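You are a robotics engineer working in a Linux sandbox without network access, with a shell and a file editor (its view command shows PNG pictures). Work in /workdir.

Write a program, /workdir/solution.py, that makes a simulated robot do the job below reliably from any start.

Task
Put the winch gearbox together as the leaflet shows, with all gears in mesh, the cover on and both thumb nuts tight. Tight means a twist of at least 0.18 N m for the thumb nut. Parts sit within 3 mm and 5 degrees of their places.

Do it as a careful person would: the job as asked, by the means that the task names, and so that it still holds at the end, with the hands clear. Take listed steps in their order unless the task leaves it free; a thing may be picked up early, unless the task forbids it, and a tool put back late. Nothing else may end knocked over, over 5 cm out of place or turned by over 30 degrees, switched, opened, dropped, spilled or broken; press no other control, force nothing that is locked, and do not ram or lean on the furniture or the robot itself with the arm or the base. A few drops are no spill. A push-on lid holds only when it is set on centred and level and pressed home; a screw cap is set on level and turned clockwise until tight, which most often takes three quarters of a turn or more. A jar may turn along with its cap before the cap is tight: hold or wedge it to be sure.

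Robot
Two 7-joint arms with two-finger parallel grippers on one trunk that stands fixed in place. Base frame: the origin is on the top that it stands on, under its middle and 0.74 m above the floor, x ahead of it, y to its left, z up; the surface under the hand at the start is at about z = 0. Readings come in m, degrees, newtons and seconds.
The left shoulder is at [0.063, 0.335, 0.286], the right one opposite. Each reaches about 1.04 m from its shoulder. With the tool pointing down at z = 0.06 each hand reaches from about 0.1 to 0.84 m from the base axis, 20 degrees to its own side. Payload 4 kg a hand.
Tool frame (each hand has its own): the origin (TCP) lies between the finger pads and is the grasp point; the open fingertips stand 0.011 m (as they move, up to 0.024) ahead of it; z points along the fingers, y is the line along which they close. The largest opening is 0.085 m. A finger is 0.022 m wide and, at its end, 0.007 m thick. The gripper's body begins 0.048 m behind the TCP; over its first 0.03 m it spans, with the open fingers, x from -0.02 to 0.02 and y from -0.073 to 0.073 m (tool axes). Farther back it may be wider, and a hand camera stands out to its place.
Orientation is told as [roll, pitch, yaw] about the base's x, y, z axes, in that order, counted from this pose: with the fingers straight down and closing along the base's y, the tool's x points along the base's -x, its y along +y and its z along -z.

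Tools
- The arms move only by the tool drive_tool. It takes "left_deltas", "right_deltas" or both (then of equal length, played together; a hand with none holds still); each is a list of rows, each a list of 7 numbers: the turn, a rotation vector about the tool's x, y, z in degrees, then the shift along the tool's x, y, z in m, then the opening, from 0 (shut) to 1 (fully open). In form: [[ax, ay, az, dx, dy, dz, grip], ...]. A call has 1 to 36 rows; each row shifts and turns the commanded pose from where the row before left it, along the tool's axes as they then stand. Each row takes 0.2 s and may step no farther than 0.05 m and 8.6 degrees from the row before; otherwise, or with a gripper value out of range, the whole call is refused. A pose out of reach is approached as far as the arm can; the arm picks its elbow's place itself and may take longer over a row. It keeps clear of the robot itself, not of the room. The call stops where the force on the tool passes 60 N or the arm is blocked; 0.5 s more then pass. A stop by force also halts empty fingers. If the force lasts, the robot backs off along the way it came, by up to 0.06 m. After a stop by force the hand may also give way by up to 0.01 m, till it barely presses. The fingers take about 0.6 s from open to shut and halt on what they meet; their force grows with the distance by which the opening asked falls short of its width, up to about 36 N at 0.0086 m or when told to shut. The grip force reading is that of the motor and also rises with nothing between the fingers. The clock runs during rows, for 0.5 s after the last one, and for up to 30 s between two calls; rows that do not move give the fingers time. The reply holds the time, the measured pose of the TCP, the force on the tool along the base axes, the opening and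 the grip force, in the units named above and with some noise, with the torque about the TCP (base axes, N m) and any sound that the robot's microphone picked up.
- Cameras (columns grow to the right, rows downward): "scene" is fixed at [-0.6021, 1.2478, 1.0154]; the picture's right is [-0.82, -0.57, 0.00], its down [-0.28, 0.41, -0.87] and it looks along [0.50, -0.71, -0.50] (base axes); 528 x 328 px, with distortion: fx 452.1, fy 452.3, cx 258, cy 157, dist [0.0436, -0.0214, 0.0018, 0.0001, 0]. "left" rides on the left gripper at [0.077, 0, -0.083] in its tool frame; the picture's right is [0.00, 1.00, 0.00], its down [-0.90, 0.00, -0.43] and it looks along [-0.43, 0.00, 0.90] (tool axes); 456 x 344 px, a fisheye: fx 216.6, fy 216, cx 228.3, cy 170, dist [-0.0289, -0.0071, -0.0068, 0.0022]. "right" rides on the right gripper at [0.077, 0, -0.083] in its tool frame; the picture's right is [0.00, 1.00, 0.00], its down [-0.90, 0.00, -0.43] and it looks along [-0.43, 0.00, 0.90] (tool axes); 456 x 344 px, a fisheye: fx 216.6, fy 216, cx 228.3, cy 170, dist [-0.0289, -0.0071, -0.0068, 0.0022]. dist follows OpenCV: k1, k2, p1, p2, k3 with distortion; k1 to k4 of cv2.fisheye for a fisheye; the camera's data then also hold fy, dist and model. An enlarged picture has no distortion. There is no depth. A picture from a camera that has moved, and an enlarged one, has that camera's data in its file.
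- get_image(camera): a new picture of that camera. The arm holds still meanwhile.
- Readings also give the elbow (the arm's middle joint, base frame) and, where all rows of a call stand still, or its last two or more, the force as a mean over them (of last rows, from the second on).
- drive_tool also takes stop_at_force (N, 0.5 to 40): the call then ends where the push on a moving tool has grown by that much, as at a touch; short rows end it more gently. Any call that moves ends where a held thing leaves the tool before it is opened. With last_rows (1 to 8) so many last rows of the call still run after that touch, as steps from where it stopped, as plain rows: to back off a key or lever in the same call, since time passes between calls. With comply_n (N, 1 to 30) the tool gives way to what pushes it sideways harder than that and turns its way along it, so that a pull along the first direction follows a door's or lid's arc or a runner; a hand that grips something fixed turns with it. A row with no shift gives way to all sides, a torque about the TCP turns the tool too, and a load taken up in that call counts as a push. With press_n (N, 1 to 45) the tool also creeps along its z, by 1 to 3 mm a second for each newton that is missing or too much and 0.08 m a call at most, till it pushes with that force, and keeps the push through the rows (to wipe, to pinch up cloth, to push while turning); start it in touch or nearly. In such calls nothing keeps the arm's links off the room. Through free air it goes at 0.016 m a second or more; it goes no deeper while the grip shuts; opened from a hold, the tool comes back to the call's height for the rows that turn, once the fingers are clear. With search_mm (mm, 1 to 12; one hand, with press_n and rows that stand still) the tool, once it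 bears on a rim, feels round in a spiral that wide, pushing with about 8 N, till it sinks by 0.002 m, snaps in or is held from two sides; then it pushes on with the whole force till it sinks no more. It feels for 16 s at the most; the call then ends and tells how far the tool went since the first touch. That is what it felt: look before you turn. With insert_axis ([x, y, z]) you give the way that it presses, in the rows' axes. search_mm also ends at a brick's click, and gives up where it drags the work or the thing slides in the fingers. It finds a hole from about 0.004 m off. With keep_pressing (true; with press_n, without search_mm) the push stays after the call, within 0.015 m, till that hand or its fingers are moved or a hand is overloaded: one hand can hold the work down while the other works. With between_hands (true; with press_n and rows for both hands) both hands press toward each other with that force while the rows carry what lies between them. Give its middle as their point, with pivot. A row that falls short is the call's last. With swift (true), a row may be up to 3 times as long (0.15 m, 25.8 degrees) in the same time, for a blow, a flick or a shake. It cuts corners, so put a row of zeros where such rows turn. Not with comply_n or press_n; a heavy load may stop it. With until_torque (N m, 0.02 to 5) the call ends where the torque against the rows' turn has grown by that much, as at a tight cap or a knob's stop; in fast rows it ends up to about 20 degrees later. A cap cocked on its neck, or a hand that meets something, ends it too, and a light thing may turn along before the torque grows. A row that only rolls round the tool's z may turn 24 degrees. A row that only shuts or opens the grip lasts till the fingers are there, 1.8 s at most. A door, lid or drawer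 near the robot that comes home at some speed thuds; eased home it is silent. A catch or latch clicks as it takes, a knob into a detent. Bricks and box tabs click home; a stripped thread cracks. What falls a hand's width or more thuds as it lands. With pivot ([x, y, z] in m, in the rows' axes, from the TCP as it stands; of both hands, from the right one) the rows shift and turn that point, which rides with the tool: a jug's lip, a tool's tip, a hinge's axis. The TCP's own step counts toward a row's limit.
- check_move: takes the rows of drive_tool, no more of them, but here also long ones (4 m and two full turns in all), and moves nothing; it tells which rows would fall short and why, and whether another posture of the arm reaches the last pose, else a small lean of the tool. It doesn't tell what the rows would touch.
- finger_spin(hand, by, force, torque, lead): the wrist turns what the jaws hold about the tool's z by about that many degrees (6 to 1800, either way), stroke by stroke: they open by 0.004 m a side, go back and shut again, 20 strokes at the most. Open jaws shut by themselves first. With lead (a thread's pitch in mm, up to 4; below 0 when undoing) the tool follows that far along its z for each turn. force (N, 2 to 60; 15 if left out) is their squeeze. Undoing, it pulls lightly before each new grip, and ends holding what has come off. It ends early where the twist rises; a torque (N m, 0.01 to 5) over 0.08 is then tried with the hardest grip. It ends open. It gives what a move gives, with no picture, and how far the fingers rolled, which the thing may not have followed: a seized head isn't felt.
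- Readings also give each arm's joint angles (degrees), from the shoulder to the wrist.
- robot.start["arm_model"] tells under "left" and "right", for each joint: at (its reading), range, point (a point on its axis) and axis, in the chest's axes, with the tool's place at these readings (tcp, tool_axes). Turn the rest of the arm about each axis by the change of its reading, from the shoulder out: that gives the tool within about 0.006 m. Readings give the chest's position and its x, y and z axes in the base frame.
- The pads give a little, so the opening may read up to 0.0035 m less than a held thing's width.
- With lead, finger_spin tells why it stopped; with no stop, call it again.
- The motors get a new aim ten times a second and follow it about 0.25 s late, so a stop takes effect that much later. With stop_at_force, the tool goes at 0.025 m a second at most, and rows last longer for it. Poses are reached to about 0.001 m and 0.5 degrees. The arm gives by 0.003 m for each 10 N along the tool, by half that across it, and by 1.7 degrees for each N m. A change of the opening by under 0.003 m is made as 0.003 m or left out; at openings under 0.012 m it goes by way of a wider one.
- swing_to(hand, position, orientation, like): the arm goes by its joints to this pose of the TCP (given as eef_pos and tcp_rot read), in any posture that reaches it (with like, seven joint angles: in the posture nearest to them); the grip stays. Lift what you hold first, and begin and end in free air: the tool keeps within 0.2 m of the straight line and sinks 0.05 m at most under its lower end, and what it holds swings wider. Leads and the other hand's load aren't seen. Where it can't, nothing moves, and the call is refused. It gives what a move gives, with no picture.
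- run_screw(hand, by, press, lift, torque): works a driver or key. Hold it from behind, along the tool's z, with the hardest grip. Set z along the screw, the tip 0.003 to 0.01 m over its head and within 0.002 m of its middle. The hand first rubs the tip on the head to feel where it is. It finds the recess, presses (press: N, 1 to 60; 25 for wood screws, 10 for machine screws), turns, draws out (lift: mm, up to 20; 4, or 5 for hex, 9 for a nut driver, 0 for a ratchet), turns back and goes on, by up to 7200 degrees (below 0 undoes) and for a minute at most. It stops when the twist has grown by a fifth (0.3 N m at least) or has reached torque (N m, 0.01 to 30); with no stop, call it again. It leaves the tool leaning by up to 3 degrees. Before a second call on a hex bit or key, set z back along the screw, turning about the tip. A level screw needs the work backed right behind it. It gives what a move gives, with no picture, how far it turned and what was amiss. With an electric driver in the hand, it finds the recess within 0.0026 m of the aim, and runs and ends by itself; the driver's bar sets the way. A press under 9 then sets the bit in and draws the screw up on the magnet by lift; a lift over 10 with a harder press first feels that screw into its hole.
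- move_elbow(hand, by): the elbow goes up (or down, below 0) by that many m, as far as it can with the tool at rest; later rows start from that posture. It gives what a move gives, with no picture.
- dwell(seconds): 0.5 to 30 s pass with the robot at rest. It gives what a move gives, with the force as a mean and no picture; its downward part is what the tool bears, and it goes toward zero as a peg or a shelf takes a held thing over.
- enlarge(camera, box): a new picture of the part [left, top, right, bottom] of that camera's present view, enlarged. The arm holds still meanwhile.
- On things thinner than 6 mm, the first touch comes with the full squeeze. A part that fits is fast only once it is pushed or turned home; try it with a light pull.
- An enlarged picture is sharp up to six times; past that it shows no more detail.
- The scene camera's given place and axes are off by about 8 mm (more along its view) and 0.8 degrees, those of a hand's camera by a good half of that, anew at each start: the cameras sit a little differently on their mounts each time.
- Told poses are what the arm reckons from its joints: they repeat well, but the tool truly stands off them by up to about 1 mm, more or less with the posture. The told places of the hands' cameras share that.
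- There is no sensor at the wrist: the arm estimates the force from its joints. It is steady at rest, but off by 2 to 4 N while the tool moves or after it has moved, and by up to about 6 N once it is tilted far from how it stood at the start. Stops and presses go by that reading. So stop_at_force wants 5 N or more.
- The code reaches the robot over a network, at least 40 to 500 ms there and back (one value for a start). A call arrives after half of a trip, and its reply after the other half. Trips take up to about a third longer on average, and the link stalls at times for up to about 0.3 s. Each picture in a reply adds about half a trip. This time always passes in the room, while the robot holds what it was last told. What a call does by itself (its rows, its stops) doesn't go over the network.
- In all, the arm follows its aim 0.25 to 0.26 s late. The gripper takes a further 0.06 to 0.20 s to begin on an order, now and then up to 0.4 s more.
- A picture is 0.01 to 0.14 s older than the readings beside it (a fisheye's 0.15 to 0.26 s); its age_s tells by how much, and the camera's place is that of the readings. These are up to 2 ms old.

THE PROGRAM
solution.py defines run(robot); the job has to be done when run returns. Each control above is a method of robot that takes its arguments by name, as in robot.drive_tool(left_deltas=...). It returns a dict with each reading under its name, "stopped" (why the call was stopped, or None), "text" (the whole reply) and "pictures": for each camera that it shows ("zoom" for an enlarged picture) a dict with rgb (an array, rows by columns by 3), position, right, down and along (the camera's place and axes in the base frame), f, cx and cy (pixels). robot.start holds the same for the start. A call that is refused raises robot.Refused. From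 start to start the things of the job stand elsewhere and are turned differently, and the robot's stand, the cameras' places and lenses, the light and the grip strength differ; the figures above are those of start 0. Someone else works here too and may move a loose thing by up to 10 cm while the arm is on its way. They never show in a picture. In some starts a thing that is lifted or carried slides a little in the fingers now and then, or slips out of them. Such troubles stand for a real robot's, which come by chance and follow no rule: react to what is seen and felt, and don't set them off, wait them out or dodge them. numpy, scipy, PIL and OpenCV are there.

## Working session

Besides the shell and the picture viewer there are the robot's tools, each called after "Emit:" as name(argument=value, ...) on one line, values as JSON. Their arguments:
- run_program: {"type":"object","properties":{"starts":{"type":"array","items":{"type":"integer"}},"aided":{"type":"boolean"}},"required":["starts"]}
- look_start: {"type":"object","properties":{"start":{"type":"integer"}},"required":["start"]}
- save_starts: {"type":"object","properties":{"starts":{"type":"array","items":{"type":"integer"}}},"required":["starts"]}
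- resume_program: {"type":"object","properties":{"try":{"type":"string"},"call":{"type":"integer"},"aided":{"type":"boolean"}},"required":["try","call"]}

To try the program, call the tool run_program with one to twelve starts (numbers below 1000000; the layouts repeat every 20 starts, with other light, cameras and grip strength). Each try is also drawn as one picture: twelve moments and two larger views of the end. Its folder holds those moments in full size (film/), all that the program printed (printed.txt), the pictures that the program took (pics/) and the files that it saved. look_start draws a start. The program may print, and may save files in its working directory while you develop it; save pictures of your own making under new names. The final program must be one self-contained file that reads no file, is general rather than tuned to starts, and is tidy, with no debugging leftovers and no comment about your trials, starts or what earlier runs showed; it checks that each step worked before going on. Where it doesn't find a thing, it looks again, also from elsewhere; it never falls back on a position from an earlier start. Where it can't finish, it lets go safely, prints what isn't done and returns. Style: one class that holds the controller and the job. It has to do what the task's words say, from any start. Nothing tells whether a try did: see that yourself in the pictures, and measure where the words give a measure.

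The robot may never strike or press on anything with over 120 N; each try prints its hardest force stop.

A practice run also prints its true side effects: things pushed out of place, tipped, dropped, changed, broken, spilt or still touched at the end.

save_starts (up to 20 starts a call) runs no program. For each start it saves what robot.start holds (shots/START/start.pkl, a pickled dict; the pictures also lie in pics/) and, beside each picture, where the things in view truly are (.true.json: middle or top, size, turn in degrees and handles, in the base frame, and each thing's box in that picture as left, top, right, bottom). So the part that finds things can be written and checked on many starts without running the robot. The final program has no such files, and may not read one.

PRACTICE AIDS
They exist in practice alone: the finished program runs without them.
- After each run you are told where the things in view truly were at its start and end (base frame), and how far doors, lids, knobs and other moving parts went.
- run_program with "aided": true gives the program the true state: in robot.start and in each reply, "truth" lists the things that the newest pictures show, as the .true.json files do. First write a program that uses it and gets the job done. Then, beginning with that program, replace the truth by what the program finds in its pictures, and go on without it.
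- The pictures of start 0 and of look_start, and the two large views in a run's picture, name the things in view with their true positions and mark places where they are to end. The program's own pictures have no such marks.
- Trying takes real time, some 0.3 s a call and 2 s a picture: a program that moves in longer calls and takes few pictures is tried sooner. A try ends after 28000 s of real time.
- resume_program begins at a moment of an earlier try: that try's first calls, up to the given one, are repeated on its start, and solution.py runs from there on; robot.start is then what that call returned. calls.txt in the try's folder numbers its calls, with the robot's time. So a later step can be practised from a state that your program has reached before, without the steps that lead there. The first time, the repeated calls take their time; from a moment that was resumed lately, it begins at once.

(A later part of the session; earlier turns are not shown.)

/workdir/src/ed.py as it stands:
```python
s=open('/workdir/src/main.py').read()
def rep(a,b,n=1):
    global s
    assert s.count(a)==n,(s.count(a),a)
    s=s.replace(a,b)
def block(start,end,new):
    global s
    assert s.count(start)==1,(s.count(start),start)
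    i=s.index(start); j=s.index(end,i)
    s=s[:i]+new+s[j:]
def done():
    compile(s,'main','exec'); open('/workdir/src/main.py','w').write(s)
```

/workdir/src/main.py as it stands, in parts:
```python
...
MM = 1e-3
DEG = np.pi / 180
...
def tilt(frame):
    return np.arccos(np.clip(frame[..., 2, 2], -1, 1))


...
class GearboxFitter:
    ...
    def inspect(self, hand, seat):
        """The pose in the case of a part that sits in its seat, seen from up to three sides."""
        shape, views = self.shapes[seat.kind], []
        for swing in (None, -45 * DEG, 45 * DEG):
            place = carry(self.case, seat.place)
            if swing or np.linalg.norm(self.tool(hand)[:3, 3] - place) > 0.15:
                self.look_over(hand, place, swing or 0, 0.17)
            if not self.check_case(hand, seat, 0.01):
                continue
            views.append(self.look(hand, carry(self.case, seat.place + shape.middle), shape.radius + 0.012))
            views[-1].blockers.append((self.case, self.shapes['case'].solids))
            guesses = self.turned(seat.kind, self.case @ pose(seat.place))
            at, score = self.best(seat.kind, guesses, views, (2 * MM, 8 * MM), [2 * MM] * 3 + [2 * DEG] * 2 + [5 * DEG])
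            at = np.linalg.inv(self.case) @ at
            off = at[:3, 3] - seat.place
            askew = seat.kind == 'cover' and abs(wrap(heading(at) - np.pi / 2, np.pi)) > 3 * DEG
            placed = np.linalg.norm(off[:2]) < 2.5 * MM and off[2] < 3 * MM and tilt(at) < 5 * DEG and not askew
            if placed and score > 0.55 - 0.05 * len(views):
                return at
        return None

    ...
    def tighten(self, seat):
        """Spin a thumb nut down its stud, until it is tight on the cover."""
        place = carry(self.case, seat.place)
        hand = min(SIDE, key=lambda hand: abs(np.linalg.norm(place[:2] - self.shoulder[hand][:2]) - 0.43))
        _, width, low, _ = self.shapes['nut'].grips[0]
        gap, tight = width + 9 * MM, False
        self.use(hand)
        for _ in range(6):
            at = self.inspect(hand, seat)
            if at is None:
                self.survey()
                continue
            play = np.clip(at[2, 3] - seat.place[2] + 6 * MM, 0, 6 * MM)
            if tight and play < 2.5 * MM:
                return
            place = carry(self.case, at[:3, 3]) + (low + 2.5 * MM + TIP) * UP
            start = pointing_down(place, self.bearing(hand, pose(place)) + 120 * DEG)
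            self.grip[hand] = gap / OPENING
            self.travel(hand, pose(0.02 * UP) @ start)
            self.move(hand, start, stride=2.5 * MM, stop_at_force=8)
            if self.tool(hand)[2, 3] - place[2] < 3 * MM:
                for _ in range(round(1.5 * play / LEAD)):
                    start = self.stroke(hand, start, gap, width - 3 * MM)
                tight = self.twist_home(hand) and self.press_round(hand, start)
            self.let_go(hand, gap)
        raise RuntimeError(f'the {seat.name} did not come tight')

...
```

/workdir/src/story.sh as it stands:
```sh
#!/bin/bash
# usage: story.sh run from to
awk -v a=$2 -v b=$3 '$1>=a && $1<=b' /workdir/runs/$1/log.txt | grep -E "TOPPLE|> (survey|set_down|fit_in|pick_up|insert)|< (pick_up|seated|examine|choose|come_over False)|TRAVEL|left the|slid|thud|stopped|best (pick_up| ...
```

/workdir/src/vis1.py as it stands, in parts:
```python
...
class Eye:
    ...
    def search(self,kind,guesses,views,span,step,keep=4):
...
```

```bash
cd /workdir/src; python3 - <<'EOF'
from ed import *
rep("if tight and play < 2.5 * MM:","if tight and play < 4 * MM:")
rep("and off[2] < 3 * MM and tilt(at) < 5 * DEG","and off[2] < 3.5 * MM and tilt(at) < 5 * DEG")
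done()
EOF
cd ../runs; grep -B3 "TRAVEL F" 025*/log.txt | cut -c1-290 | sed -E 's/log.txt[-:] *([0-9]+) +[0-9.]+ +[0-9]+ +/ \1 /'; cd ../src; ./story.sh 025_start138 40 420 160 | grep -vE "in_hand|seated True|< examine True"
```

```text
025_start100/ 230 > choose right <1152>
025_start100/ 231 < choose opt c1.5 [0.3554 -0.2476 0.0402 az38.4 t29.0]
025_start100/ 232 - drive_ r 12  [0.3388, -0.2491, 0.1496] F [-1.1, 0.7, 0.8] gap 0.0 20.1 heard: thud | stopped in row 6 (right hand): the held thing left the tool; the commanded pose is now the measured one 
025_start100/ 232 TRAVEL FAILED right [0.3554 -0.2476 0.0752 az38.4 t29.0] at [0.3388 -0.2491 0.1496 az36.0 t28.7] [56.0, 38.0, 50.0, 107.0, -14.0, 74.0, 36.0]
--
025_start102/ 95 - drive_ r 26  [0.4111, 0.2659, 0.2311] F [1.9, -0.5, 1.4] gap 0.0853 0.0 right hand out of reach, approached as far as the arm can: row 24 (row 24: joint 4 at its end (1 is at the shoulder); short by 0.005 m and 0.0 degrees) 
025_start102/ 97 - drive_ r 15  [0.3853, 0.2823, 0.2283] F [2.1, -0.5, 0.6] gap 0.0853 0.0 right hand out of reach, approached as far as the arm can: row 13 (row 13: joint 4 at its end (1 is at the shoulder); short by 0.004 m and 8.0 degrees) 
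025_start102/ 98 - drive_ r 4  [0.3843, 0.2825, 0.2285] F [3.0, 0.1, 0.4] gap 0.0853 0.1 right hand out of reach, approached as far as the arm can: row 2 (row 2: joint 4 at its end (1 is at the shoulder); short by 0.003 m and 4.0 degrees) 
025_start102/ 98 TRAVEL FAILED right [0.3846 0.2856 0.2300 az111.2 t0.0] at [0.3843 0.2825 0.2285 az107.4 t0.5] [62.0, 69.0, 29.0, 1.0, -29.0, 110.0, 46.0]
--
025_start102/ 181 > choose right <1152>
025_start102/ 182 < choose opt c2.5 [0.2385 0.1099 0.0395 az-0.3 t29.0]
025_start102/ 183 - drive_ r 14  [0.2373, 0.1099, 0.0752] F [-0.3, 2.0, 2.4] gap 0.0 27.8 stopped in row 14 (right hand): the held thing left the tool; the commanded pose is now the measured one 
025_start102/ 183 TRAVEL FAILED right [0.2385 0.1099 0.0745 az-0.3 t29.0] at [0.2373 0.1099 0.0752 az0.0 t29.0] [31.0, 58.0, -43.0, 83.0, 11.0, 64.0, -68.0]
--
025_start112/ 362 < choose opt c0.0 [0.3440 -0.2257 0.1088 az20.0 t10.1]
025_start112/ 362 > come_over thumb nut 2 0.3491
025_start112/ 363 - drive_ r 17  [0.2549, -0.3912, 0.1496] F [1.9, -0.5, 0.8] gap 0.0 21.0 heard: thud | stopped in row 7 (right hand): the held thing left the tool; the commanded pose is now the measured one 
025_start112/ 363 TRAVEL FAILED right [0.3440 -0.2257 0.1363 az20.0 t10.1] at [0.2549 -0.3912 0.1496 az-24.8 t8.5] [-57.0, 12.0, -44.0, 133.0, 9.0, 47.0, -18.0]
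42 > fit_in ring gear
46 > pick_up right ring[0.3087 0.0007 0.0120 h5.3 t0.0] s0.79
47 < choose opt c0.1 [0.3485 -0.0387 0.0380 az45.3 t0.0]
49 best pick_up ring [0.3082 0.0004 0.0131 h5.4 t0.0] s0.81 TRUE d[1.2, 0.4, 1.1] dyaw 4.2 tilt 0
53 < pick_up True
53 > insert ring gear
54 < choose opt c0.0 [0.3140 -0.2507 0.0807 az20.0 t0.9]
65 > fit_in planet gear 1
69 > pick_up right planet[0.2250 0.1759 0.0088 h-2.7 t26.4] s0.86
70 < choose opt c6.2 [0.2254 0.1921 0.0500 az96.4 t4.9]
72 best pick_up planet [0.2248 0.1748 0.0092 h-2.7 t26.4] s0.93 TRUE d[1.8, -1.2, 0.3] dyaw -2.7 tilt 27
76 < pick_up True
76 > set_down
77 < choose opt c0.5 [0.2627 0.0991 0.0541 az69.6 t29.8]
86 > pick_up right planet[0.2667 0.1032 0.0120 h-6.0 t0.0] s0.82
87 < choose opt c0.0 [0.2667 0.1032 0.0535 az64.0 t0.0]
89 best pick_up planet [0.2664 0.1024 0.0124 h-6.0 t0.0] s0.87 TRUE d[1.4, -0.6, -0.1] dyaw -0.0 tilt 0
93 < pick_up True
93 > insert planet gear 1
94 < choose opt c0.0 [0.3265 -0.1984 0.0805 az30.7 t0.4]
106 > fit_in planet gear 2
110 > pick_up right planet[0.1092 0.0616 0.0058 h-5.6 t17.1] s0.83
111 < choose opt c4.5 [0.1107 0.0629 0.0305 az3.7 t13.4]
113 best pick_up planet [0.1087 0.0614 0.0067 h-5.6 t17.1] s0.79 TRUE d[0.8, 0.7, 0.6] dyaw 1.4 tilt 17
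117 < pick_up True
117 > set_down
118 < choose opt c3.1 [0.1914 0.0063 0.0396 az40.1 t29.0]
127 > pick_up right planet[0.1871 0.0018 0.0120 h6.9 t0.0] s0.83
128 < choose opt c0.0 [0.1871 0.0018 0.0535 az66.9 t0.0]
130 best pick_up planet [0.1871 0.0013 0.0123 h6.9 t0.0] s0.85 TRUE d[2.1, -0.7, -0.2] dyaw -0.1 tilt 0
134 < pick_up True
134 > insert planet gear 2
135 < choose opt c0.0 [0.2762 -0.1693 0.0807 az44.0 t0.5]
147 > fit_in planet gear 3
152 > pick_up left planet[0.3339 0.1767 0.0091 h16.9 t26.1] s0.80
153 < choose opt c0.0 [0.3342 0.1950 0.0464 az-3.1 t26.1]
155 best pick_up planet [0.3333 0.1770 0.0094 h16.9 t26.1] s0.81 TRUE d[-0.6, 0.9, 0.6] dyaw -2.1 tilt 26
159 < pick_up True
159 > insert planet gear 3
160 < choose opt c0.0 [0.2780 -0.2288 0.0799 az83.1 t0.4]
172 > fit_in sun gear
178 > pick_up right sun[0.1394 -0.2683 0.0120 h1.2 t0.0] s0.80
179 < choose opt c7.3 [0.1467 -0.2708 0.0551 az-18.8 t40.0]
181 best pick_up sun [0.1390 -0.2686 0.0127 h1.7 t0.0] s0.76 TRUE d[1.0, 0.4, 0.2] dyaw 0.7 tilt 0
185 < pick_up True
185 > set_down
186 < choose opt c1.2 [0.1908 -0.0350 0.0541 az39.9 t39.9]
195 > pick_up right sun[0.1855 -0.0397 0.0120 h28.9 t0.0] s0.79
196 < choose opt c0.0 [0.1855 -0.0397 0.0535 az68.9 t0.0]
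198 best pick_up sun [0.1853 -0.0404 0.0119 h29.0 t0.0] s0.78 TRUE d[1.3, -0.4, -0.6] dyaw -0.0 tilt 0
202 < pick_up True
202 > insert sun gear
203 < choose opt c0.0 [0.2924 -0.1980 0.0799 az-27.3 t1.4]
214 > fit_in cover
218 > pick_up right cover[0.2768 -0.4314 0.0120 h82.7 t0.0] s0.85
219 < choose opt c1.1 [0.2800 -0.4318 0.0567 az-7.3 t10.0]
221 best pick_up cover [0.2766 -0.4316 0.0124 h83.3 t0.0] s0.82 TRUE d[1.6, 0.4, 0.3] dyaw 0.3 tilt 0
227 < pick_up True
227 > insert cover
228 < choose opt c0.0 [0.2983 -0.1997 0.0996 az-0.0 t10.9]
243 > fit_in thumb nut 1
249 > pick_up right nut[0.0910 -0.4333 0.0000 h-0.4 t0.0] s0.87
250 < choose opt c4.8 [0.0932 -0.4394 0.0288 az-70.4 t30.0]
252 best pick_up nut [0.0854 -0.4370 0.0000 h-0.4 t0.0] s0.01 TRUE d[59.4, -18.0, -0.5] dyaw 77.6 tilt 0
252 > survey
273 < pick_up False
277 > pick_up left nut[0.0931 -0.1603 0.0156 az-0.2 t5.2] s0.69
278 < choose opt c17.9 [0.0962 -0.1600 0.0290 az-11.2 t26.6]
280 best pick_up nut [0.0934 -0.1601 0.0157 az-0.2 t5.2] s0.49 TRUE d[-0.2, 1.4, 0.3] dyaw -66.6 tilt 180
284 < pick_up True
284 > set_down
285 < choose opt c18.5 [0.2124 -0.0202 0.0380 az-119.4 t58.0]
294 > pick_up left nut[0.2094 -0.0201 0.0120 h0.1 t0.0] s0.83
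295 < choose opt c0.0 [0.2094 -0.0201 0.0415 az-69.9 t0.0]
297 best pick_up nut [0.2098 -0.0195 0.0122 h0.1 t0.0] s0.88 TRUE d[-0.2, 1.5, -0.3] dyaw 65.1 tilt 0
301 < pick_up True
301 > insert thumb nut 1
302 < choose opt c0.0 [0.2936 -0.1219 0.1100 az-60.0 t0.9]
353 - finger l 0 {'by': 90, 'force': 60, 'lead': 1.0, 'torque': 0.2} [0.2933, -0.1215, 0.1058] F [1.4, -1.0, 1.8] gap 0.0393 0.1 fingers rolled: 17.0 | strokes:
354 - finger l 0 {'by': 90, 'force': 60, 'lead': 1.0, 'torque': 0.2} [0.2933, -0.1217, 0.1057] F [1.5, 1.4, -0.2] gap 0.0393 0.1 fingers rolled: 2.0 | strokes: 
386 - finger l 0 {'by': 90, 'force': 60, 'lead': 1.0, 'torque': 0.2} [0.293, -0.1215, 0.1047] F [1.3, -1.1, -1.1] gap 0.0393 0.1 fingers rolled: 1.0 | strokes: 
387 - finger l 0 {'by': 90, 'force': 60, 'lead': 1.0, 'torque': 0.2} [0.2928, -0.1216, 0.1047] F [1.1, -2.3, -0.2] gap 0.0393 0.0 fingers rolled: 0.0 | strokes:
401 > fit_in thumb nut 2
407 < examine False
411 < examine False
415 > pick_up right nut[0.1470 0.2282 0.0300 h-2.0 t100.0] s0.61
416 < choose opt c11.0 [0.1525 0.2291 0.0466 az75.9 t19.6]
418 best pick_up nut [0.1464 0.2276 0.0301 h-2.8 t100.0] s0.57 TRUE d[-144.3, 357.9, -54.2] dyaw 77.2 tilt 0
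```

```bash
cd /workdir/src; ./story.sh 025_start138 415 520 200 | head -40; awk '$1==273 || ($1>=401 && $1<=446)' ../runs/025_start138/log.txt | grep -E "loose|> examine|< examine|- drive|best examine.*s0\.[5-9]" | cut -c1-6,18-220 | head -70; ls ../runs/*/tape.pkl; ls ../runs/025_start138
```

```text
415 < examine True
415 > pick_up right nut[0.1470 0.2282 0.0300 h-2.0 t100.0] s0.61
416 < choose opt c11.0 [0.1525 0.2291 0.0466 az75.9 t19.6]
418 best pick_up nut [0.1464 0.2276 0.0301 h-2.8 t100.0] s0.57 TRUE d[-144.3, 357.9, -54.2] dyaw 77.2 tilt 0
422 < pick_up False
427 < examine False
427 > survey nut
452 < examine False
457 < examine False
462 < examine False
467 < examine False
471 < examine False
476 < examine False
481 < examine True
481 > pick_up right nut[0.0264 -0.4185 0.0000 h-0.3 t0.0] s0.87
483 < choose opt c5.0 [0.0227 -0.4286 0.0281 az-110.3 t30.0]
485 best pick_up nut [0.0279 -0.4180 0.0004 h-0.3 t0.0] s0.77 TRUE d[1.9, 1.0, -0.1] dyaw 77.7 tilt 0
489 best in_hand nut [0.0288 -0.4213 0.1231 h-1.4 t1.1] s0.83 TRUE d[1.0, -0.3, 1.6] dyaw 76.6 tilt 1
489 < pick_up True
489 > set_down
490 < choose opt c2.1 [0.3096 -0.5264 0.0399 az-48.5 t29.0]
492 best in_hand nut [0.3062 -0.5195 0.0486 h60.1 t1.4] s0.86 TRUE d[2.1, -0.4, 2.0] dyaw 76.1 tilt 1
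499 < examine True
499 > pick_up right nut[0.3061 -0.5187 0.0120 h0.0 t0.0] s0.87
500 < choose opt c0.0 [0.3061 -0.5187 0.0415 az-40.0 t0.0]
502 best pick_up nut [0.3057 -0.5184 0.0122 h0.0 t0.0] s0.90 TRUE d[0.7, 0.6, -0.3] dyaw 16.0 tilt 0
506 best in_hand nut [0.3063 -0.5169 0.1217 h0.2 t0.5] s0.87 TRUE d[1.3, 1.0, 0.2] dyaw 17.2 tilt 0
506 < pick_up True
506 > insert thumb nut 2
507 < choose opt c0.0 [0.2963 -0.2776 0.1093 az20.0 t0.7]
509 best in_hand nut [0.2972 -0.2783 0.1094 h60.2 t0.5] s0.82 TRUE d[1.1, -0.4, 0.9] dyaw 18.2 tilt 1
513 best in_hand nut [0.2937 -0.2767 0.1081 h60.2 t0.1] s0.84 TRUE d[0.7, 0.3, 0.6] dyaw 18.2 tilt 0
516 - drive_ r 15 {'stop_at_force': 10} [0.293, -0.2763, 0.1109] F [1.8, -0.4, 0.3] gap 0.0265 33.1 stopped in row 14 (right hand): the force on the tool changed by as much as was asked
520 < seated True
 273     loose nut[0.0981 -0.1617 -0.0001 h-0.0 t4.8] s0.75 TRUE d[4.7, 0.1, -0.6] dyaw -136.0 tilt 180
 273     loose nut[0.0412 0.2191 0.0009 h0.0 t27.7] s0.34 TRUE d[-55.4, 383.4, -0.5] dyaw -136.0 tilt 180
 273     loose nut[0.3896 0.1621 0.0129 h1.6 t18.6] s0.28 TRUE d[293.2, 323.8, 12.0] dyaw -134.4 tilt 180
 273     loose nut[0.1368 0.2391 0.0009 h-0.6 t31.0] s0.25 TRUE d[44.2, 404.7, -0.7] dyaw -136.6 tilt 180
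 273     loose nut[0.3863 -0.5545 0.0129 h-1.7 t27.2] s0.24 TRUE d[360.3, -132.1, 11.6] dyaw 76.3 tilt 0
 273     loose nut[0.1462 0.2878 0.0009 h1.9 t28.9] s0.24 TRUE d[54.8, 447.2, -0.5] dyaw -134.1 tilt 180
 273     loose nut[0.1706 0.3094 0.0009 h-0.7 t26.8] s0.21 TRUE d[76.2, 468.0, -0.4] dyaw -136.7 tilt 180
 273     loose nut[0.0441 -0.4290 0.0009 h1.7 t34.0] s0.20 TRUE d[22.1, -8.6, -0.9] dyaw 79.7 tilt 0
 273     loose nut[0.2661 0.2237 0.0009 h-0.5 t20.7] s0.19 TRUE d[173.0, 388.2, -0.1] dyaw -136.5 tilt 180
 273     loose nut[0.1170 -0.3429 0.0008 h0.0 t30.5] s0.17 TRUE d[87.3, 76.6, -0.7] dyaw 78.0 tilt 0
 273   > examine left nut[0.0981 -0.1617 -0.0001 h-0.0 t4.8] s0.75
 403   > examine right nut[0.0412 0.2191 0.0009 h0.0 t27.7] s0.34
 407   < examine False
 407   > examine right nut[0.3896 0.1621 0.0129 h1.6 t18.6] s0.28
 411   < examine False
 411   > examine right nut[0.1368 0.2391 0.0009 h-0.6 t31.0] s0.25
 415    best examine nut [0.1473 0.2260 0.0245 h1.2 t103.1] s0.54 TRUE d[-143.8, 356.3, -60.2] dyaw 81.2 tilt 0
 415    best examine nut [0.1470 0.2282 0.0300 h-2.0 t100.0] s0.61 TRUE d[-143.7, 358.5, -54.3] dyaw 78.0 tilt 0
 415   < examine True
 419    - drive_ r 14 {'stop_at_force': 8} [0.1511, 0.2292, 0.0458] F [1.8, -3.6, -0.4] gap 0.0424 0.2  
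 420    - drive_ r 1  [0.1514, 0.2305, 0.0549] F [4.5, -6.7, 12.5] gap 0.0 23.2  
 423   > examine left nut[0.1470 0.2282 0.0300 h-2.0 t100.0] s0.61
 427   < examine False
../runs/017_start20/tape.pkl
../runs/017_start21/tape.pkl
../runs/017_start22/tape.pkl
../runs/017_start29/tape.pkl
../runs/019_start42/tape.pkl
../runs/019_start46/tape.pkl
../runs/019_start51/tape.pkl
../runs/019_start56/tape.pkl
../runs/019_start57/tape.pkl
../runs/020_start51/tape.pkl
../runs/020_start58/tape.pkl
../runs/020_start59/tape.pkl
../runs/022_start66/tape.pkl
../runs/023_start66/tape.pkl
../runs/025_start108/tape.pkl
../runs/025_start109/tape.pkl
../runs/025_start110/tape.pkl
calls.txt
film.png
log.txt
printed.txt
solution.py
```

```bash
cd /workdir/runs; python3 - <<'EOF'
import re,os,numpy as np,collections
T=collections.defaultdict(list); J=collections.defaultdict(list)
for run in sorted(os.listdir('.')):
    p=run+'/log.txt'
    if run<'024' or not os.path.exists(p): continue
    L=open(p).read().split('\n'); cur=None
    for l in L:
        if '> examine' in l: cur=[]
        elif cur is not None and 'best examine' in l:
            m=re.search(r'examine (\w+) \[(\S+) (\S+) (\S+) (h|az)\S+ t(\S+)\] s(\S+)(?: TRUE d\[(.*?)\].*tilt (\d+))?',l)
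            t=float(m[6]); t=180-t if m[5]=='az' else t
            d=np.linalg.norm(eval('['+m[8]+']')) if m[8] else 999
            cur.append((float(m[7]),m[1],round(t),d,float(m[4]),float(m[2]),float(m[3])))
        elif cur is not None and '< examine' in l:
            s,k,t,d,z,x,y=max(cur); ok='True' in l
            if k in ('nut','sun','planet'):
                if d<20: T[k,0 if t<45 else 1 if t<160 else 2].append(s)
                elif s>0.4: J[k].append((s,t,z,x,y,ok,run[-3:]))
            cur=None
for k in sorted(T): print(k,len(T[k]),np.round(np.percentile(T[k],[0,5,25,50,100]),2))
for k in J:
    print(k,len(J[k]))
    for j in sorted(J[k],reverse=True)[:16]: print('   ',j)
EOF
```

```text
('nut', 0) 83 [0.35 0.61 0.78 0.82 0.88]
('nut', 1) 8 [0.29 0.41 0.67 0.7  0.81]
('nut', 2) 11 [0.44 0.45 0.67 0.71 0.73]
('planet', 0) 108 [0.65 0.68 0.78 0.81 0.86]
('planet', 1) 5 [0.65 0.66 0.69 0.7  0.73]
('planet', 2) 22 [0.59 0.61 0.72 0.74 0.82]
('sun', 0) 42 [0.66 0.68 0.73 0.76 0.81]
('sun', 1) 1 [0.62 0.62 0.62 0.62 0.62]
nut 74
    (0.67, 76, 0.0346, 0.3407, 0.2997, False, 't93')
    (0.61, 100, 0.03, 0.147, 0.2282, True, '138')
    (0.59, 103, 0.0364, 0.3117, 0.3644, True, 't93')
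    (0.56, 108, -0.0044, 0.1567, 0.271, False, 't98')
    (0.56, 106, 0.0127, 0.1618, 0.2692, False, 't98')
    (0.56, 106, 0.0097, 0.1609, 0.2689, False, 't98')
    (0.56, 94, 0.0135, 0.2095, 0.3212, True, 't93')
    (0.56, 69, 0.0022, 0.124, -0.3284, False, 't98')
    (0.55, 106, -0.0019, 0.156, 0.2647, False, 't98')
    (0.54, 106, 0.0137, 0.1619, 0.2692, False, 't98')
    (0.54, 91, 0.0016, 0.2076, 0.3198, False, 't93')
    (0.54, 85, -0.0001, 0.4511, 0.2054, False, 't93')
    (0.54, 69, 0.0054, 0.1251, -0.3276, False, 't98')
    (0.53, 102, 0.0093, 0.4269, -0.3544, False, 't98')
    (0.53, 100, 0.0089, 0.1598, 0.2713, False, 't98')
    (0.53, 84, -0.0013, 0.451, 0.2047, False, 't93')
sun 4
    (0.52, 101, 0.0415, 0.312, 0.4016, True, 't97')
    (0.51, 106, 0.0097, 0.4543, -0.2974, False, 't93')
    (0.49, 75, -0.0058, 0.4642, -0.3704, False, 't95')
    (0.43, 96, 0.0325, 0.2545, 0.3124, False, 't98')
```

```bash
cd /workdir; ls; wc -l src/main.py; sed -n 1,450p src/main.py
```

```text
data
pics
runs
shots
solution.py
src
start0
tmp
tools
1339 src/main.py
"""Puts the winch gearbox together with both arms, guided by the hand cameras.

Each part is known by its edges, which are fitted to enlarged pictures: on the
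bench, in the hand and in the case. Poses are 4 x 4 matrices in the base frame.
Lengths are in metres and angles in radians; only the shapes are drawn up in mm.
"""
import heapq
from contextlib import suppress
from itertools import product
from types import SimpleNamespace as Record

import cv2
import numpy as np

MM = 1e-3
DEG = np.pi / 180
UP = np.array([0.0, 0.0, 1.0])
FLIP = np.diag([1.0, -1.0, -1.0, 1.0])
SIDE = {'left': 1, 'right': -1}
OTHER = {'left': 'right', 'right': 'left'}
OPENING = 0.085     # of the fingers, at the most
TIP = 0.023         # from the TCP to the fingertips
WRIST = 0.31        # from the TCP back to the wrist
BOARD = 0.012       # the top of the board
LEAD = 0.001        # of the studs' thread
CARRY = 0.15        # the lowest TCP height for crossing the bench
POSTURE = [-13, 4, 25, 98, 0, 78, 38]   # the joint angles of a parked arm
SMALL = ('planet', 'sun', 'nut')
TILTS = (0, 14, 28, 42, 56, 72, 90, 108, 126, 144, 162, 180)
# A slack tells how far a fit may shift and turn a shape, along and about x, y and z.
LEVEL = [4 * MM, 4 * MM, 0, 0, 0, 5 * DEG]


def pose(place=(0, 0, 0), turn=(0, 0, 0)):
    """A pose from a position and a rotation matrix or vector."""
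    out = np.eye(4)
    out[:3, :3] = turn if np.ndim(turn) == 2 else cv2.Rodrigues(np.array(turn, float))[0]
    out[:3, 3] = place
    return out


def spin(angle):
    return pose(turn=UP * angle)


def carry(frame, points):
    return np.asarray(points) @ frame[:3, :3].T + frame[:3, 3]


def local(frame, points):
    return (np.asarray(points) - frame[:3, 3]) @ frame[:3, :3]


def unit(vectors):
    return vectors / (np.linalg.norm(vectors, axis=-1, keepdims=True) + 1e-12)


def polar(radius, angle, z=0.0):
    return np.stack(np.broadcast_arrays(radius * np.cos(angle), radius * np.sin(angle), z), -1)


def around(count):
    return np.arange(count) * 2 * np.pi / count


def wrap(angle, period=2 * np.pi):
    return (angle + period / 2) % period - period / 2


def lean(frame):
    """The level rotation vector that takes the vertical to the frame's z."""
    x, y, z = frame[:3, 2]
    return unit(np.array([-y, x, 0.0])) * np.arccos(np.clip(z, -1, 1))


def tilt(frame):
    return np.arccos(np.clip(frame[..., 2, 2], -1, 1))


def heading(frame):
    """Where the frame's x points once its z is set upright."""
    return np.arctan2(frame[..., 1, 0] - frame[..., 0, 1], frame[..., 0, 0] + frame[..., 1, 1])


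def pointing_down(place, azimuth, leaning=(0, 0, 0)):
    """A tool pose with its camera on the side of that azimuth."""
    return pose(place, leaning) @ spin(azimuth) @ FLIP


def doubled(normals):
    """Directions at twice their angle, so that an edge counts with either sign."""
    x, y = normals.T
    return np.stack([x * x - y * y, 2 * x * y], 1).astype(np.float32)


def sample(image, pixels):
    return cv2.remap(image, pixels.astype(np.float32), None, cv2.INTER_LINEAR)


def disc(radius):
    return cv2.getStructuringElement(cv2.MORPH_ELLIPSE, (2 * round(radius) + 1,) * 2)


def draw_shape(step, solids, circles, lines=(), walls=(), grips=(), slab=None, teeth=0, phases=1):
    """A shape from its measures in mm, with the origin under its middle.

    Solids are upright tubes (x, y, inner radius, outer radius, bottom, top), and walls
    names those whose outline shows. Circles are (x, y, radius, z). A grip is (distance
    from the axis, width, bottom, top); the first one is the grip for fitting the part.
    A slab is a plate (half length, half width, top).
    """
    points, tangents, lines = [], [], list(lines)
    if slab:
        corners = np.array(slab) * [[1, 1, 1], [-1, 1, 1], [-1, -1, 1], [1, -1, 1]]
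        lines += zip(corners, np.roll(corners, 1, 0))
    for x, y, radius, z in circles:
        angles = around(max(12, int(2 * np.pi * radius / step)))
        points.append(polar(radius, angles, z) + [x, y, 0])
        tangents.append(polar(1, angles + np.pi / 2))
    for start, end in np.array(lines, float):
        count = max(2, round(np.linalg.norm(end - start) / step))
        points.append(start + np.outer((np.arange(count) + 0.5) / count, end - start))
        tangents.append(np.tile(unit(end - start), (count, 1)))
    points, solids = np.vstack(points) * MM, np.reshape(solids, (-1, 6)) * MM
    return Record(points=points, tangents=np.vstack(tangents), step=step * MM, solids=solids,
                  walls=solids[list(walls)], grips=np.array(grips) * MM, teeth=teeth, phases=phases,
                  slab=slab and np.array(slab) * MM, middle=UP * points[:, 2].max() / 2,
                  radius=np.linalg.norm(points[:, :2], axis=1).max())


def draw_flanks(teeth, r0, w0, r1, w1, z):
    return [(polar(r0, a, z) + polar(side * w0, a + np.pi / 2),
             polar(r1, a, z) + polar(side * w1, a + np.pi / 2))
            for a in around(teeth) for side in (-1, 1)]


def draw_chamfer(radius, z, inward, down):
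    """The two circles of a broken corner."""
    return [(0, 0, radius - inward, z), (0, 0, radius, z - down)]


def draw_gear(teeth, hub, root, tip):
    tips = [polar(tip, a, np.array([2.3, 13.7])) + polar(side * 0.68, a + np.pi / 2)
            for a in around(teeth) for side in (-1, 1)]
    return draw_shape(
        1.2, [(0, 0, 5.2, hub, 16, 27), (0, 0, 5.2, root, 0, 16), (0, 0, 5.2, tip - 1, 1, 15)],
        [*draw_chamfer(hub, 27, 0.55, 0.55), *draw_chamfer(5.3, 27, -0.55, 0.55), (0, 0, hub, 16),
         *draw_chamfer(root, 16, 0.55, 0.55), *draw_chamfer(root, 0, 0.55, -0.55),
         *draw_chamfer(5.25, 0, -0.95, -0.9)],
        tips + [line for z in (0, 16) for line in draw_flanks(teeth, root, 0.45, tip - 0.4, 0.45, z)],
        walls=[0], grips=[(0, 2 * hub, 16, 27), (0, 2 * tip - 1, 0, 16)], teeth=teeth, phases=4)


PINS = [*polar(33.75, around(3))[:, :2], (0, 0)]
STUDS = [(0, 77.5), (0, -77.5)]


def draw_shapes():
    ears = (77.5, -77.5)
    return {
        'planet': draw_gear(15, 11, 15.9, 20.9),
        'sun': draw_gear(12, 9.4, 12.2, 17.25),
        'nut': draw_shape(
            1.0, [(0, 0, 3.3, 14, 5.5, 15), (0, 0, 3.3, 7, 0, 5.5)],
            [*draw_chamfer(13.5, 15, 0.5, 0.5), *draw_chamfer(3.4, 15, -0.6, 0.5), (0, 0, 14, 6),
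             (0, 0, 6.9, 0.1), (0, 0, 3.7, 0.1), (0, 0, 7, 5)],
            walls=[0, 1], grips=[(0, 27.2, 4, 15)]),
        'ring': draw_shape(
            2.0, [(0, 0, 50.5, 61.75, 0, 16)],
            [(0, 0, 61.5, 15.8), (0, 0, 55.8, 15.8), (0, 0, 61.5, 0.2)],
            draw_flanks(42, 50.3, 0.35, 55.3, 0.7, 16), walls=[0],
            grips=[(56, 11.5, -1, 16), (-56, 11.5, -1, 16)], teeth=42, phases=4),
        'cover': draw_shape(
            2.0, [(0, 0, 0, 22, 18, 34), (0, 0, 0, 62, 0, 18)] + [(x, 0, 3.8, 10.4, 13, 18.5) for x in ears],
            [(0, 0, 21.8, 33.8), (0, 0, 22, 18), (0, 0, 61.8, 17.8), (0, 0, 61.8, 0.2)]
            + [(x, 0, *circle) for x in ears for circle in ((3.8, 17.5), (4.8, 18.5), (10.4, 18.5))],
            [((side * 62, y, 18), (side * 72, y, 18)) for side in (1, -1) for y in (9.5, -9.5)],
            walls=[0, 1], grips=[(0, 44, 18, 34)], teeth=2, phases=45),
        'case': draw_shape(
            2.5, [(0, 0, 0, 68, 12, 28), (0, 0, 62.2, 68, 28, 33.7)]
            + [(*pin, 0, 4.85, 28, 53.7) for pin in PINS]
            + [(*stud, 0, *rest) for stud in STUDS for rest in ((8.05, 12, 58), (2.9, 58, 77))],
            [(0, 0, 68.2, 33.5), (0, 0, 64, 33.3), (0, 0, 62.4, 28.2)]
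            + [(*pin, 3.5, 53.7) for pin in PINS] + [(*stud, 8, 58) for stud in STUDS],
            walls=range(2, 10), slab=(80, 100, 12), teeth=1, phases=90),
        'board': draw_shape(5.0, [], [], slab=(135, 370, 12)),
    }


def draw_seat(name, kind, place, z, entry, hover=5, fall=0):
    """A part's place in the case, with its bottom at z.

    The part may first touch at the entry height and is lined up so far (hover) over that.
    Where the fingers cannot follow it all the way, it slides down the rest (fall).
    """
    return Record(name=name, kind=kind, place=np.array([*place, z]) * MM, entry=(entry - z) * MM,
                  hover=(entry + hover - z) * MM, fall=fall * MM, at=None)


def loose_part(kind, at, score, sure=False, atop=False):
    """A part that is yet to be fitted: sure once seen from close by, atop if it lies on another."""
    return Record(kind=kind, at=at, score=score, sure=sure, atop=atop)


class GearboxFitter:
    """The controller of both arms and the job that it does."""

    def __init__(self, robot):
        self.robot = robot
        self.now = robot.start
        self.shapes = draw_shapes()
        self.seats = ([draw_seat('ring gear', 'ring', (0, 0), 28, 34, fall=6)]
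                      + [draw_seat(f'planet gear {k + 1}', 'planet', PINS[k], 28, 54) for k in range(3)]
                      + [draw_seat('sun gear', 'sun', (0, 0), 28, 54), draw_seat('cover', 'cover', (0, 0), 45, 64)]
                      + [draw_seat(f'thumb nut {k + 1}', 'nut', STUDS[k], 69.5, 77, hover=20) for k in range(2)])
        self.lens = robot.start['pictures']
        self.fixing = {hand: np.linalg.inv(self.tool(hand)) @ self.told(self.lens[hand]) for hand in SIDE}
        self.mount = {hand: np.eye(4) for hand in SIDE}
        self.shoulder = {hand: np.add(robot.start['arm_model'][hand]['point'][1], robot.start['chest position'])
                         for hand in SIDE}
        self.grip = {hand: 1.0 for hand in SIDE}
        self.grid = np.stack(np.meshgrid(np.arange(200), np.arange(-230, 230), [0], indexing='ij'), -1)[:, :, 0] * 3 * MM
        self.room = np.ones(self.grid.shape[:2], np.float32)
        self.case = self.board = self.bare = self.hold = None
        self.loose, self.failed = [], []
        self.surveys = 0

    # ---------------------------------------------------------------- the job

    def work(self):
        todo = list(self.seats)
        try:
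            self.prepare()
            while todo:
                self.fit_in(todo[0])
                if todo[0].kind == 'nut':
                    self.tighten(todo[0])
                todo.pop(0)
        except (RuntimeError, self.robot.Refused) as trouble:
            print(f'Stopped: {trouble}. Not done: {", ".join(seat.name for seat in todo)}.')
        self.clear_hands()

    def prepare(self):
        """Find the case, learn from it how each camera sits, and take stock."""
        for hand in SIDE:
            self.unwind(hand)
        for _ in range(3):
            views = self.overviews()
            if self.find_case(views) and all(self.calibrate(hand) for hand in SIDE) and self.find_board(views):
                self.take_stock(views)
                return
            self.case = None
        raise RuntimeError('the gear case on its board was not found')

    def fit_in(self, seat):
        """Bring a part to its seat, and see that it sits there."""
        misses = dict.fromkeys(SIDE, 0)
        for _ in range(12):
            hand, part = self.find_part(seat, misses)
            if np.linalg.norm(local(self.case, part.at[:3, 3]) - seat.place) < 4 * MM and self.seated(hand, seat):
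                self.forget(part)
                return
            if not self.pick_up(hand, part):
                misses[hand] += 1
                continue
            if self.held_square():
                misses[hand] += 1
                self.insert(seat)
            if self.hold:
                self.set_down()
            elif self.seated(hand, seat):
                return
            else:
                self.survey()
        raise RuntimeError(f'the {seat.name} could not be put in')

    def find_part(self, seat, misses):
        """A loose part for the seat, seen from close by, and the hand that is to take it."""
        for tries in range(4):
            while part := self.next_part(seat.kind):
                hand = min(SIDE, key=lambda hand: self.effort(hand, part, seat) + 2 * misses[hand])
                self.use(hand)
                found = self.examine(hand, part)
                if found and part.kind == seat.kind:
                    return hand, part
                if not found and not tries and part.score > 0.45:
                    break
            self.survey(seat.kind)
        raise RuntimeError(f'no {seat.name} was found')

    def next_part(self, kind):
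        """The likeliest loose part of that kind; one that lies on the work goes before its like."""
        likely = [part for part in self.loose
                  if part.kind == kind or (kind in SMALL and part.kind in SMALL and not part.sure)]
        return max(likely, default=None, key=lambda part: part.score + part.sure + 0.2 * part.atop
                   if part.kind == kind else 0.4 * min(part.score, 1.1 - part.score))

    def pick_up(self, hand, part):
        shape = self.shapes[part.kind]
        grasp = self.choose(hand, self.grasps(part), part)
        if not grasp:
            return False
        self.grip[hand] = grasp.gap / OPENING
        if not self.travel(hand, grasp.tool @ pose(-0.045 * UP)):
            return False
        view = self.look(hand, carry(part.at, shape.middle), shape.radius + 0.015)
        at, score = self.best(part.kind, [part.at], [view], 5 * MM, [3 * MM] * 2 + [0.3 * MM, 0, 0, 2 * DEG])
        if score < 0.4:
            self.survey()
            return False
        tool = pose(carry(at, shape.middle) - carry(part.at, shape.middle)) @ grasp.tool
        self.move(hand, tool @ pose(0.7 * MM * UP), stride=4 * MM, stop_at_force=8)
        if np.linalg.norm(self.tool(hand)[:3, 3] - tool[:3, 3]) < 3 * MM:
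            self.fingers(hand, 0)
            self.hold = Record(hand=hand, kind=part.kind, grip=grasp.grip, at=np.linalg.inv(self.tool(hand)) @ at)
        if not self.holding():
            self.failed += [tool, tool @ spin(np.pi)]
            self.let_go(hand, grasp.gap)
            return False
        self.forget(part)
        self.rise(hand)
        if not self.in_hand():
            self.survey()
        return bool(self.hold)

    def insert(self, seat):
        """Lower the held part into its seat and let go; keep hold of it if it will not go in."""
        hand, gap = self.hold.hand, self.hold.grip[1] + 7 * MM
        plan = self.choose(hand, [Record(cost=0, gap=gap, tool=self.setting(seat, azimuth, 2.5 * seat.fall),
                                         azimuth=azimuth) for azimuth in around(36)])
        if not plan or not self.come_over(seat, plan.azimuth):
            return
        twist, nudges = 0.0, 0
        for _ in range(6):
            if not self.line_up(seat, plan.azimuth, twist):
                break
            nudge = pose(polar(MM * (nudges > 1), nudges * 2.4))
            over, goal = (nudge @ self.setting(seat, plan.azimuth, height, twist)
                          for height in (seat.entry + 3 * MM, seat.fall - 1.5 * MM))
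            self.move(hand, over, goal, stride=2.5 * MM, stop_at_force=10)
            short = self.tool(hand)[2, 3] - goal[2, 3] - 1.5 * MM
            if short < max(0.4 * seat.entry, 3.5 * MM) or not self.holding():
                self.let_go(hand, gap)
                return
            if seat.kind in ('planet', 'sun') and short < 0.02:
                twist += 0.3 * 2 * np.pi / self.shapes[seat.kind].teeth
            else:
                nudges += 1
            self.move(hand, pose((seat.hover - seat.fall - short) * UP) @ self.tool(hand), stride=5 * MM)
        self.rise(hand)

    def come_over(self, seat, azimuth):
        """Carry the held part over its seat, and look for the case anew if it has been moved."""
        hand = self.hold.hand
        for _ in range(4):
            self.use(hand)
            height = max(0.088 - seat.place[2], seat.hover)
            arrived = self.travel(hand, self.setting(seat, azimuth, height))
            if not (self.in_hand() and self.held_square()):
                return False
            if arrived and self.check_case(hand, seat, 0.02):
                goal = self.setting(seat, azimuth, height)
                if np.linalg.norm(goal[:3, 3] - self.tool(hand)[:3, 3]) > 4 * MM:
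                    self.move(hand, goal)
                return True
            if arrived:
                self.use(OTHER[hand])
                self.find_case([self.overview(OTHER[hand], self.case[1, 3])])
        self.use(hand)
        return False

    def line_up(self, seat, azimuth, twist):
        """Hold the part just over its seat, by the pictures of both; whether they still show both."""
        hand = self.hold.hand
        for _ in range(3):
            self.move(hand, self.setting(seat, azimuth, seat.hover, twist), stride=0.01)
            if not (self.in_hand() and self.held_square() and self.check_case(hand, seat, 5 * MM)):
                return False
            if np.linalg.norm((self.setting(seat, azimuth, 0, twist) - self.tool(hand))[:2, 3]) < 1.5 * MM:
                break
        return True

    def setting(self, seat, azimuth, height=0.0, twist=0.0):
        """The tool pose near that azimuth that holds the part in mesh, so high over its seat."""
        wanted = azimuth - heading(self.case) + heading(FLIP @ self.hold.at)
        if seat.kind in ('planet', 'sun', 'cover'):
            wanted += wrap(self.mesh(seat) + twist - wanted, 2 * np.pi / self.shapes[seat.kind].teeth)
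        return self.case @ pose(seat.place + height * UP, wanted * UP) @ np.linalg.inv(self.hold.at)

    def mesh(self, seat):
        """The turn in the case at which a gear's teeth, or the cover's ears, go in."""
        if seat.kind == 'cover':
            return np.pi / 2
        teeth, phases = self.shapes[seat.kind].teeth, []
        for mate in self.seats[:1] if seat.kind == 'planet' else self.seats[1:4]:
            pin = (seat if seat.kind == 'planet' else mate).place
            toward = np.arctan2(pin[1], pin[0])
            if seat.kind == 'planet':
                passed = (toward - heading(mate.at)) * self.shapes['ring'].teeth
            else:
                passed = (heading(mate.at) - toward - np.pi) * self.shapes['planet'].teeth
            phases.append(toward * teeth - passed - np.pi)
        return np.angle(np.exp(1j * np.array(phases)).sum()) / teeth

    def seated(self, hand, seat):
        """Look whether a part sits in its seat, and note how the gears stand now."""
        at = self.inspect(hand, seat)
        if at is None:
            return False
        seat.at = pose(seat.place, heading(at) * UP)
        case, shape = self.shapes['case'], self.shapes[seat.kind]
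        if seat.kind == 'cover':
            seat.at = pose(seat.place, np.pi / 2 * UP)
            case.points = np.vstack([case.points, carry(seat.at, shape.points)])
            case.tangents = np.vstack([case.tangents, shape.tangents @ seat.at[:3, :3].T])
        if seat.kind != 'nut':
            solids = shape.solids.copy()
            solids[:, :2] = carry(seat.at, solids[:, :3] * [1, 1, 0])[:, :2]
            solids[:, 4:] += seat.place[2]
            case.solids = np.vstack([case.solids, solids])
        if seat.kind == 'planet':
            view = self.look(hand, carry(self.case, 0.044 * UP), 0.068)
            view.blockers.append((self.case, self.shapes['case'].solids))
            for gear in self.seats[:self.seats.index(seat)]:
                guesses = self.turned(gear.kind, self.case @ gear.at)
                at, _ = self.best(gear.kind, guesses, [view], 0, [0.5 * MM] * 2 + [0, 0, 0, 5 * DEG])
                gear.at = pose(gear.place, (heading(at) - heading(self.case)) * UP)
        return True

    def inspect(self, hand, seat):
        """The pose in the case of a part that sits in its seat, seen from up to three sides."""
        shape, views = self.shapes[seat.kind], []
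        for swing in (None, -45 * DEG, 45 * DEG):
            place = carry(self.case, seat.place)
            if swing or np.linalg.norm(self.tool(hand)[:3, 3] - place) > 0.15:
                self.look_over(hand, place, swing or 0, 0.17)
            if not self.check_case(hand, seat, 0.01):
                continue
            views.append(self.look(hand, carry(self.case, seat.place + shape.middle), shape.radius + 0.012))
            views[-1].blockers.append((self.case, self.shapes['case'].solids))
            guesses = self.turned(seat.kind, self.case @ pose(seat.place))
            at, score = self.best(seat.kind, guesses, views, (2 * MM, 8 * MM), [2 * MM] * 3 + [2 * DEG] * 2 + [5 * DEG])
            at = np.linalg.inv(self.case) @ at
            off = at[:3, 3] - seat.place
            askew = seat.kind == 'cover' and abs(wrap(heading(at) - np.pi / 2, np.pi)) > 3 * DEG
            placed = np.linalg.norm(off[:2]) < 2.5 * MM and off[2] < 3.5 * MM and tilt(at) < 5 * DEG and not askew
            if placed and score > 0.55 - 0.05 * len(views):
                return at
        return None
```

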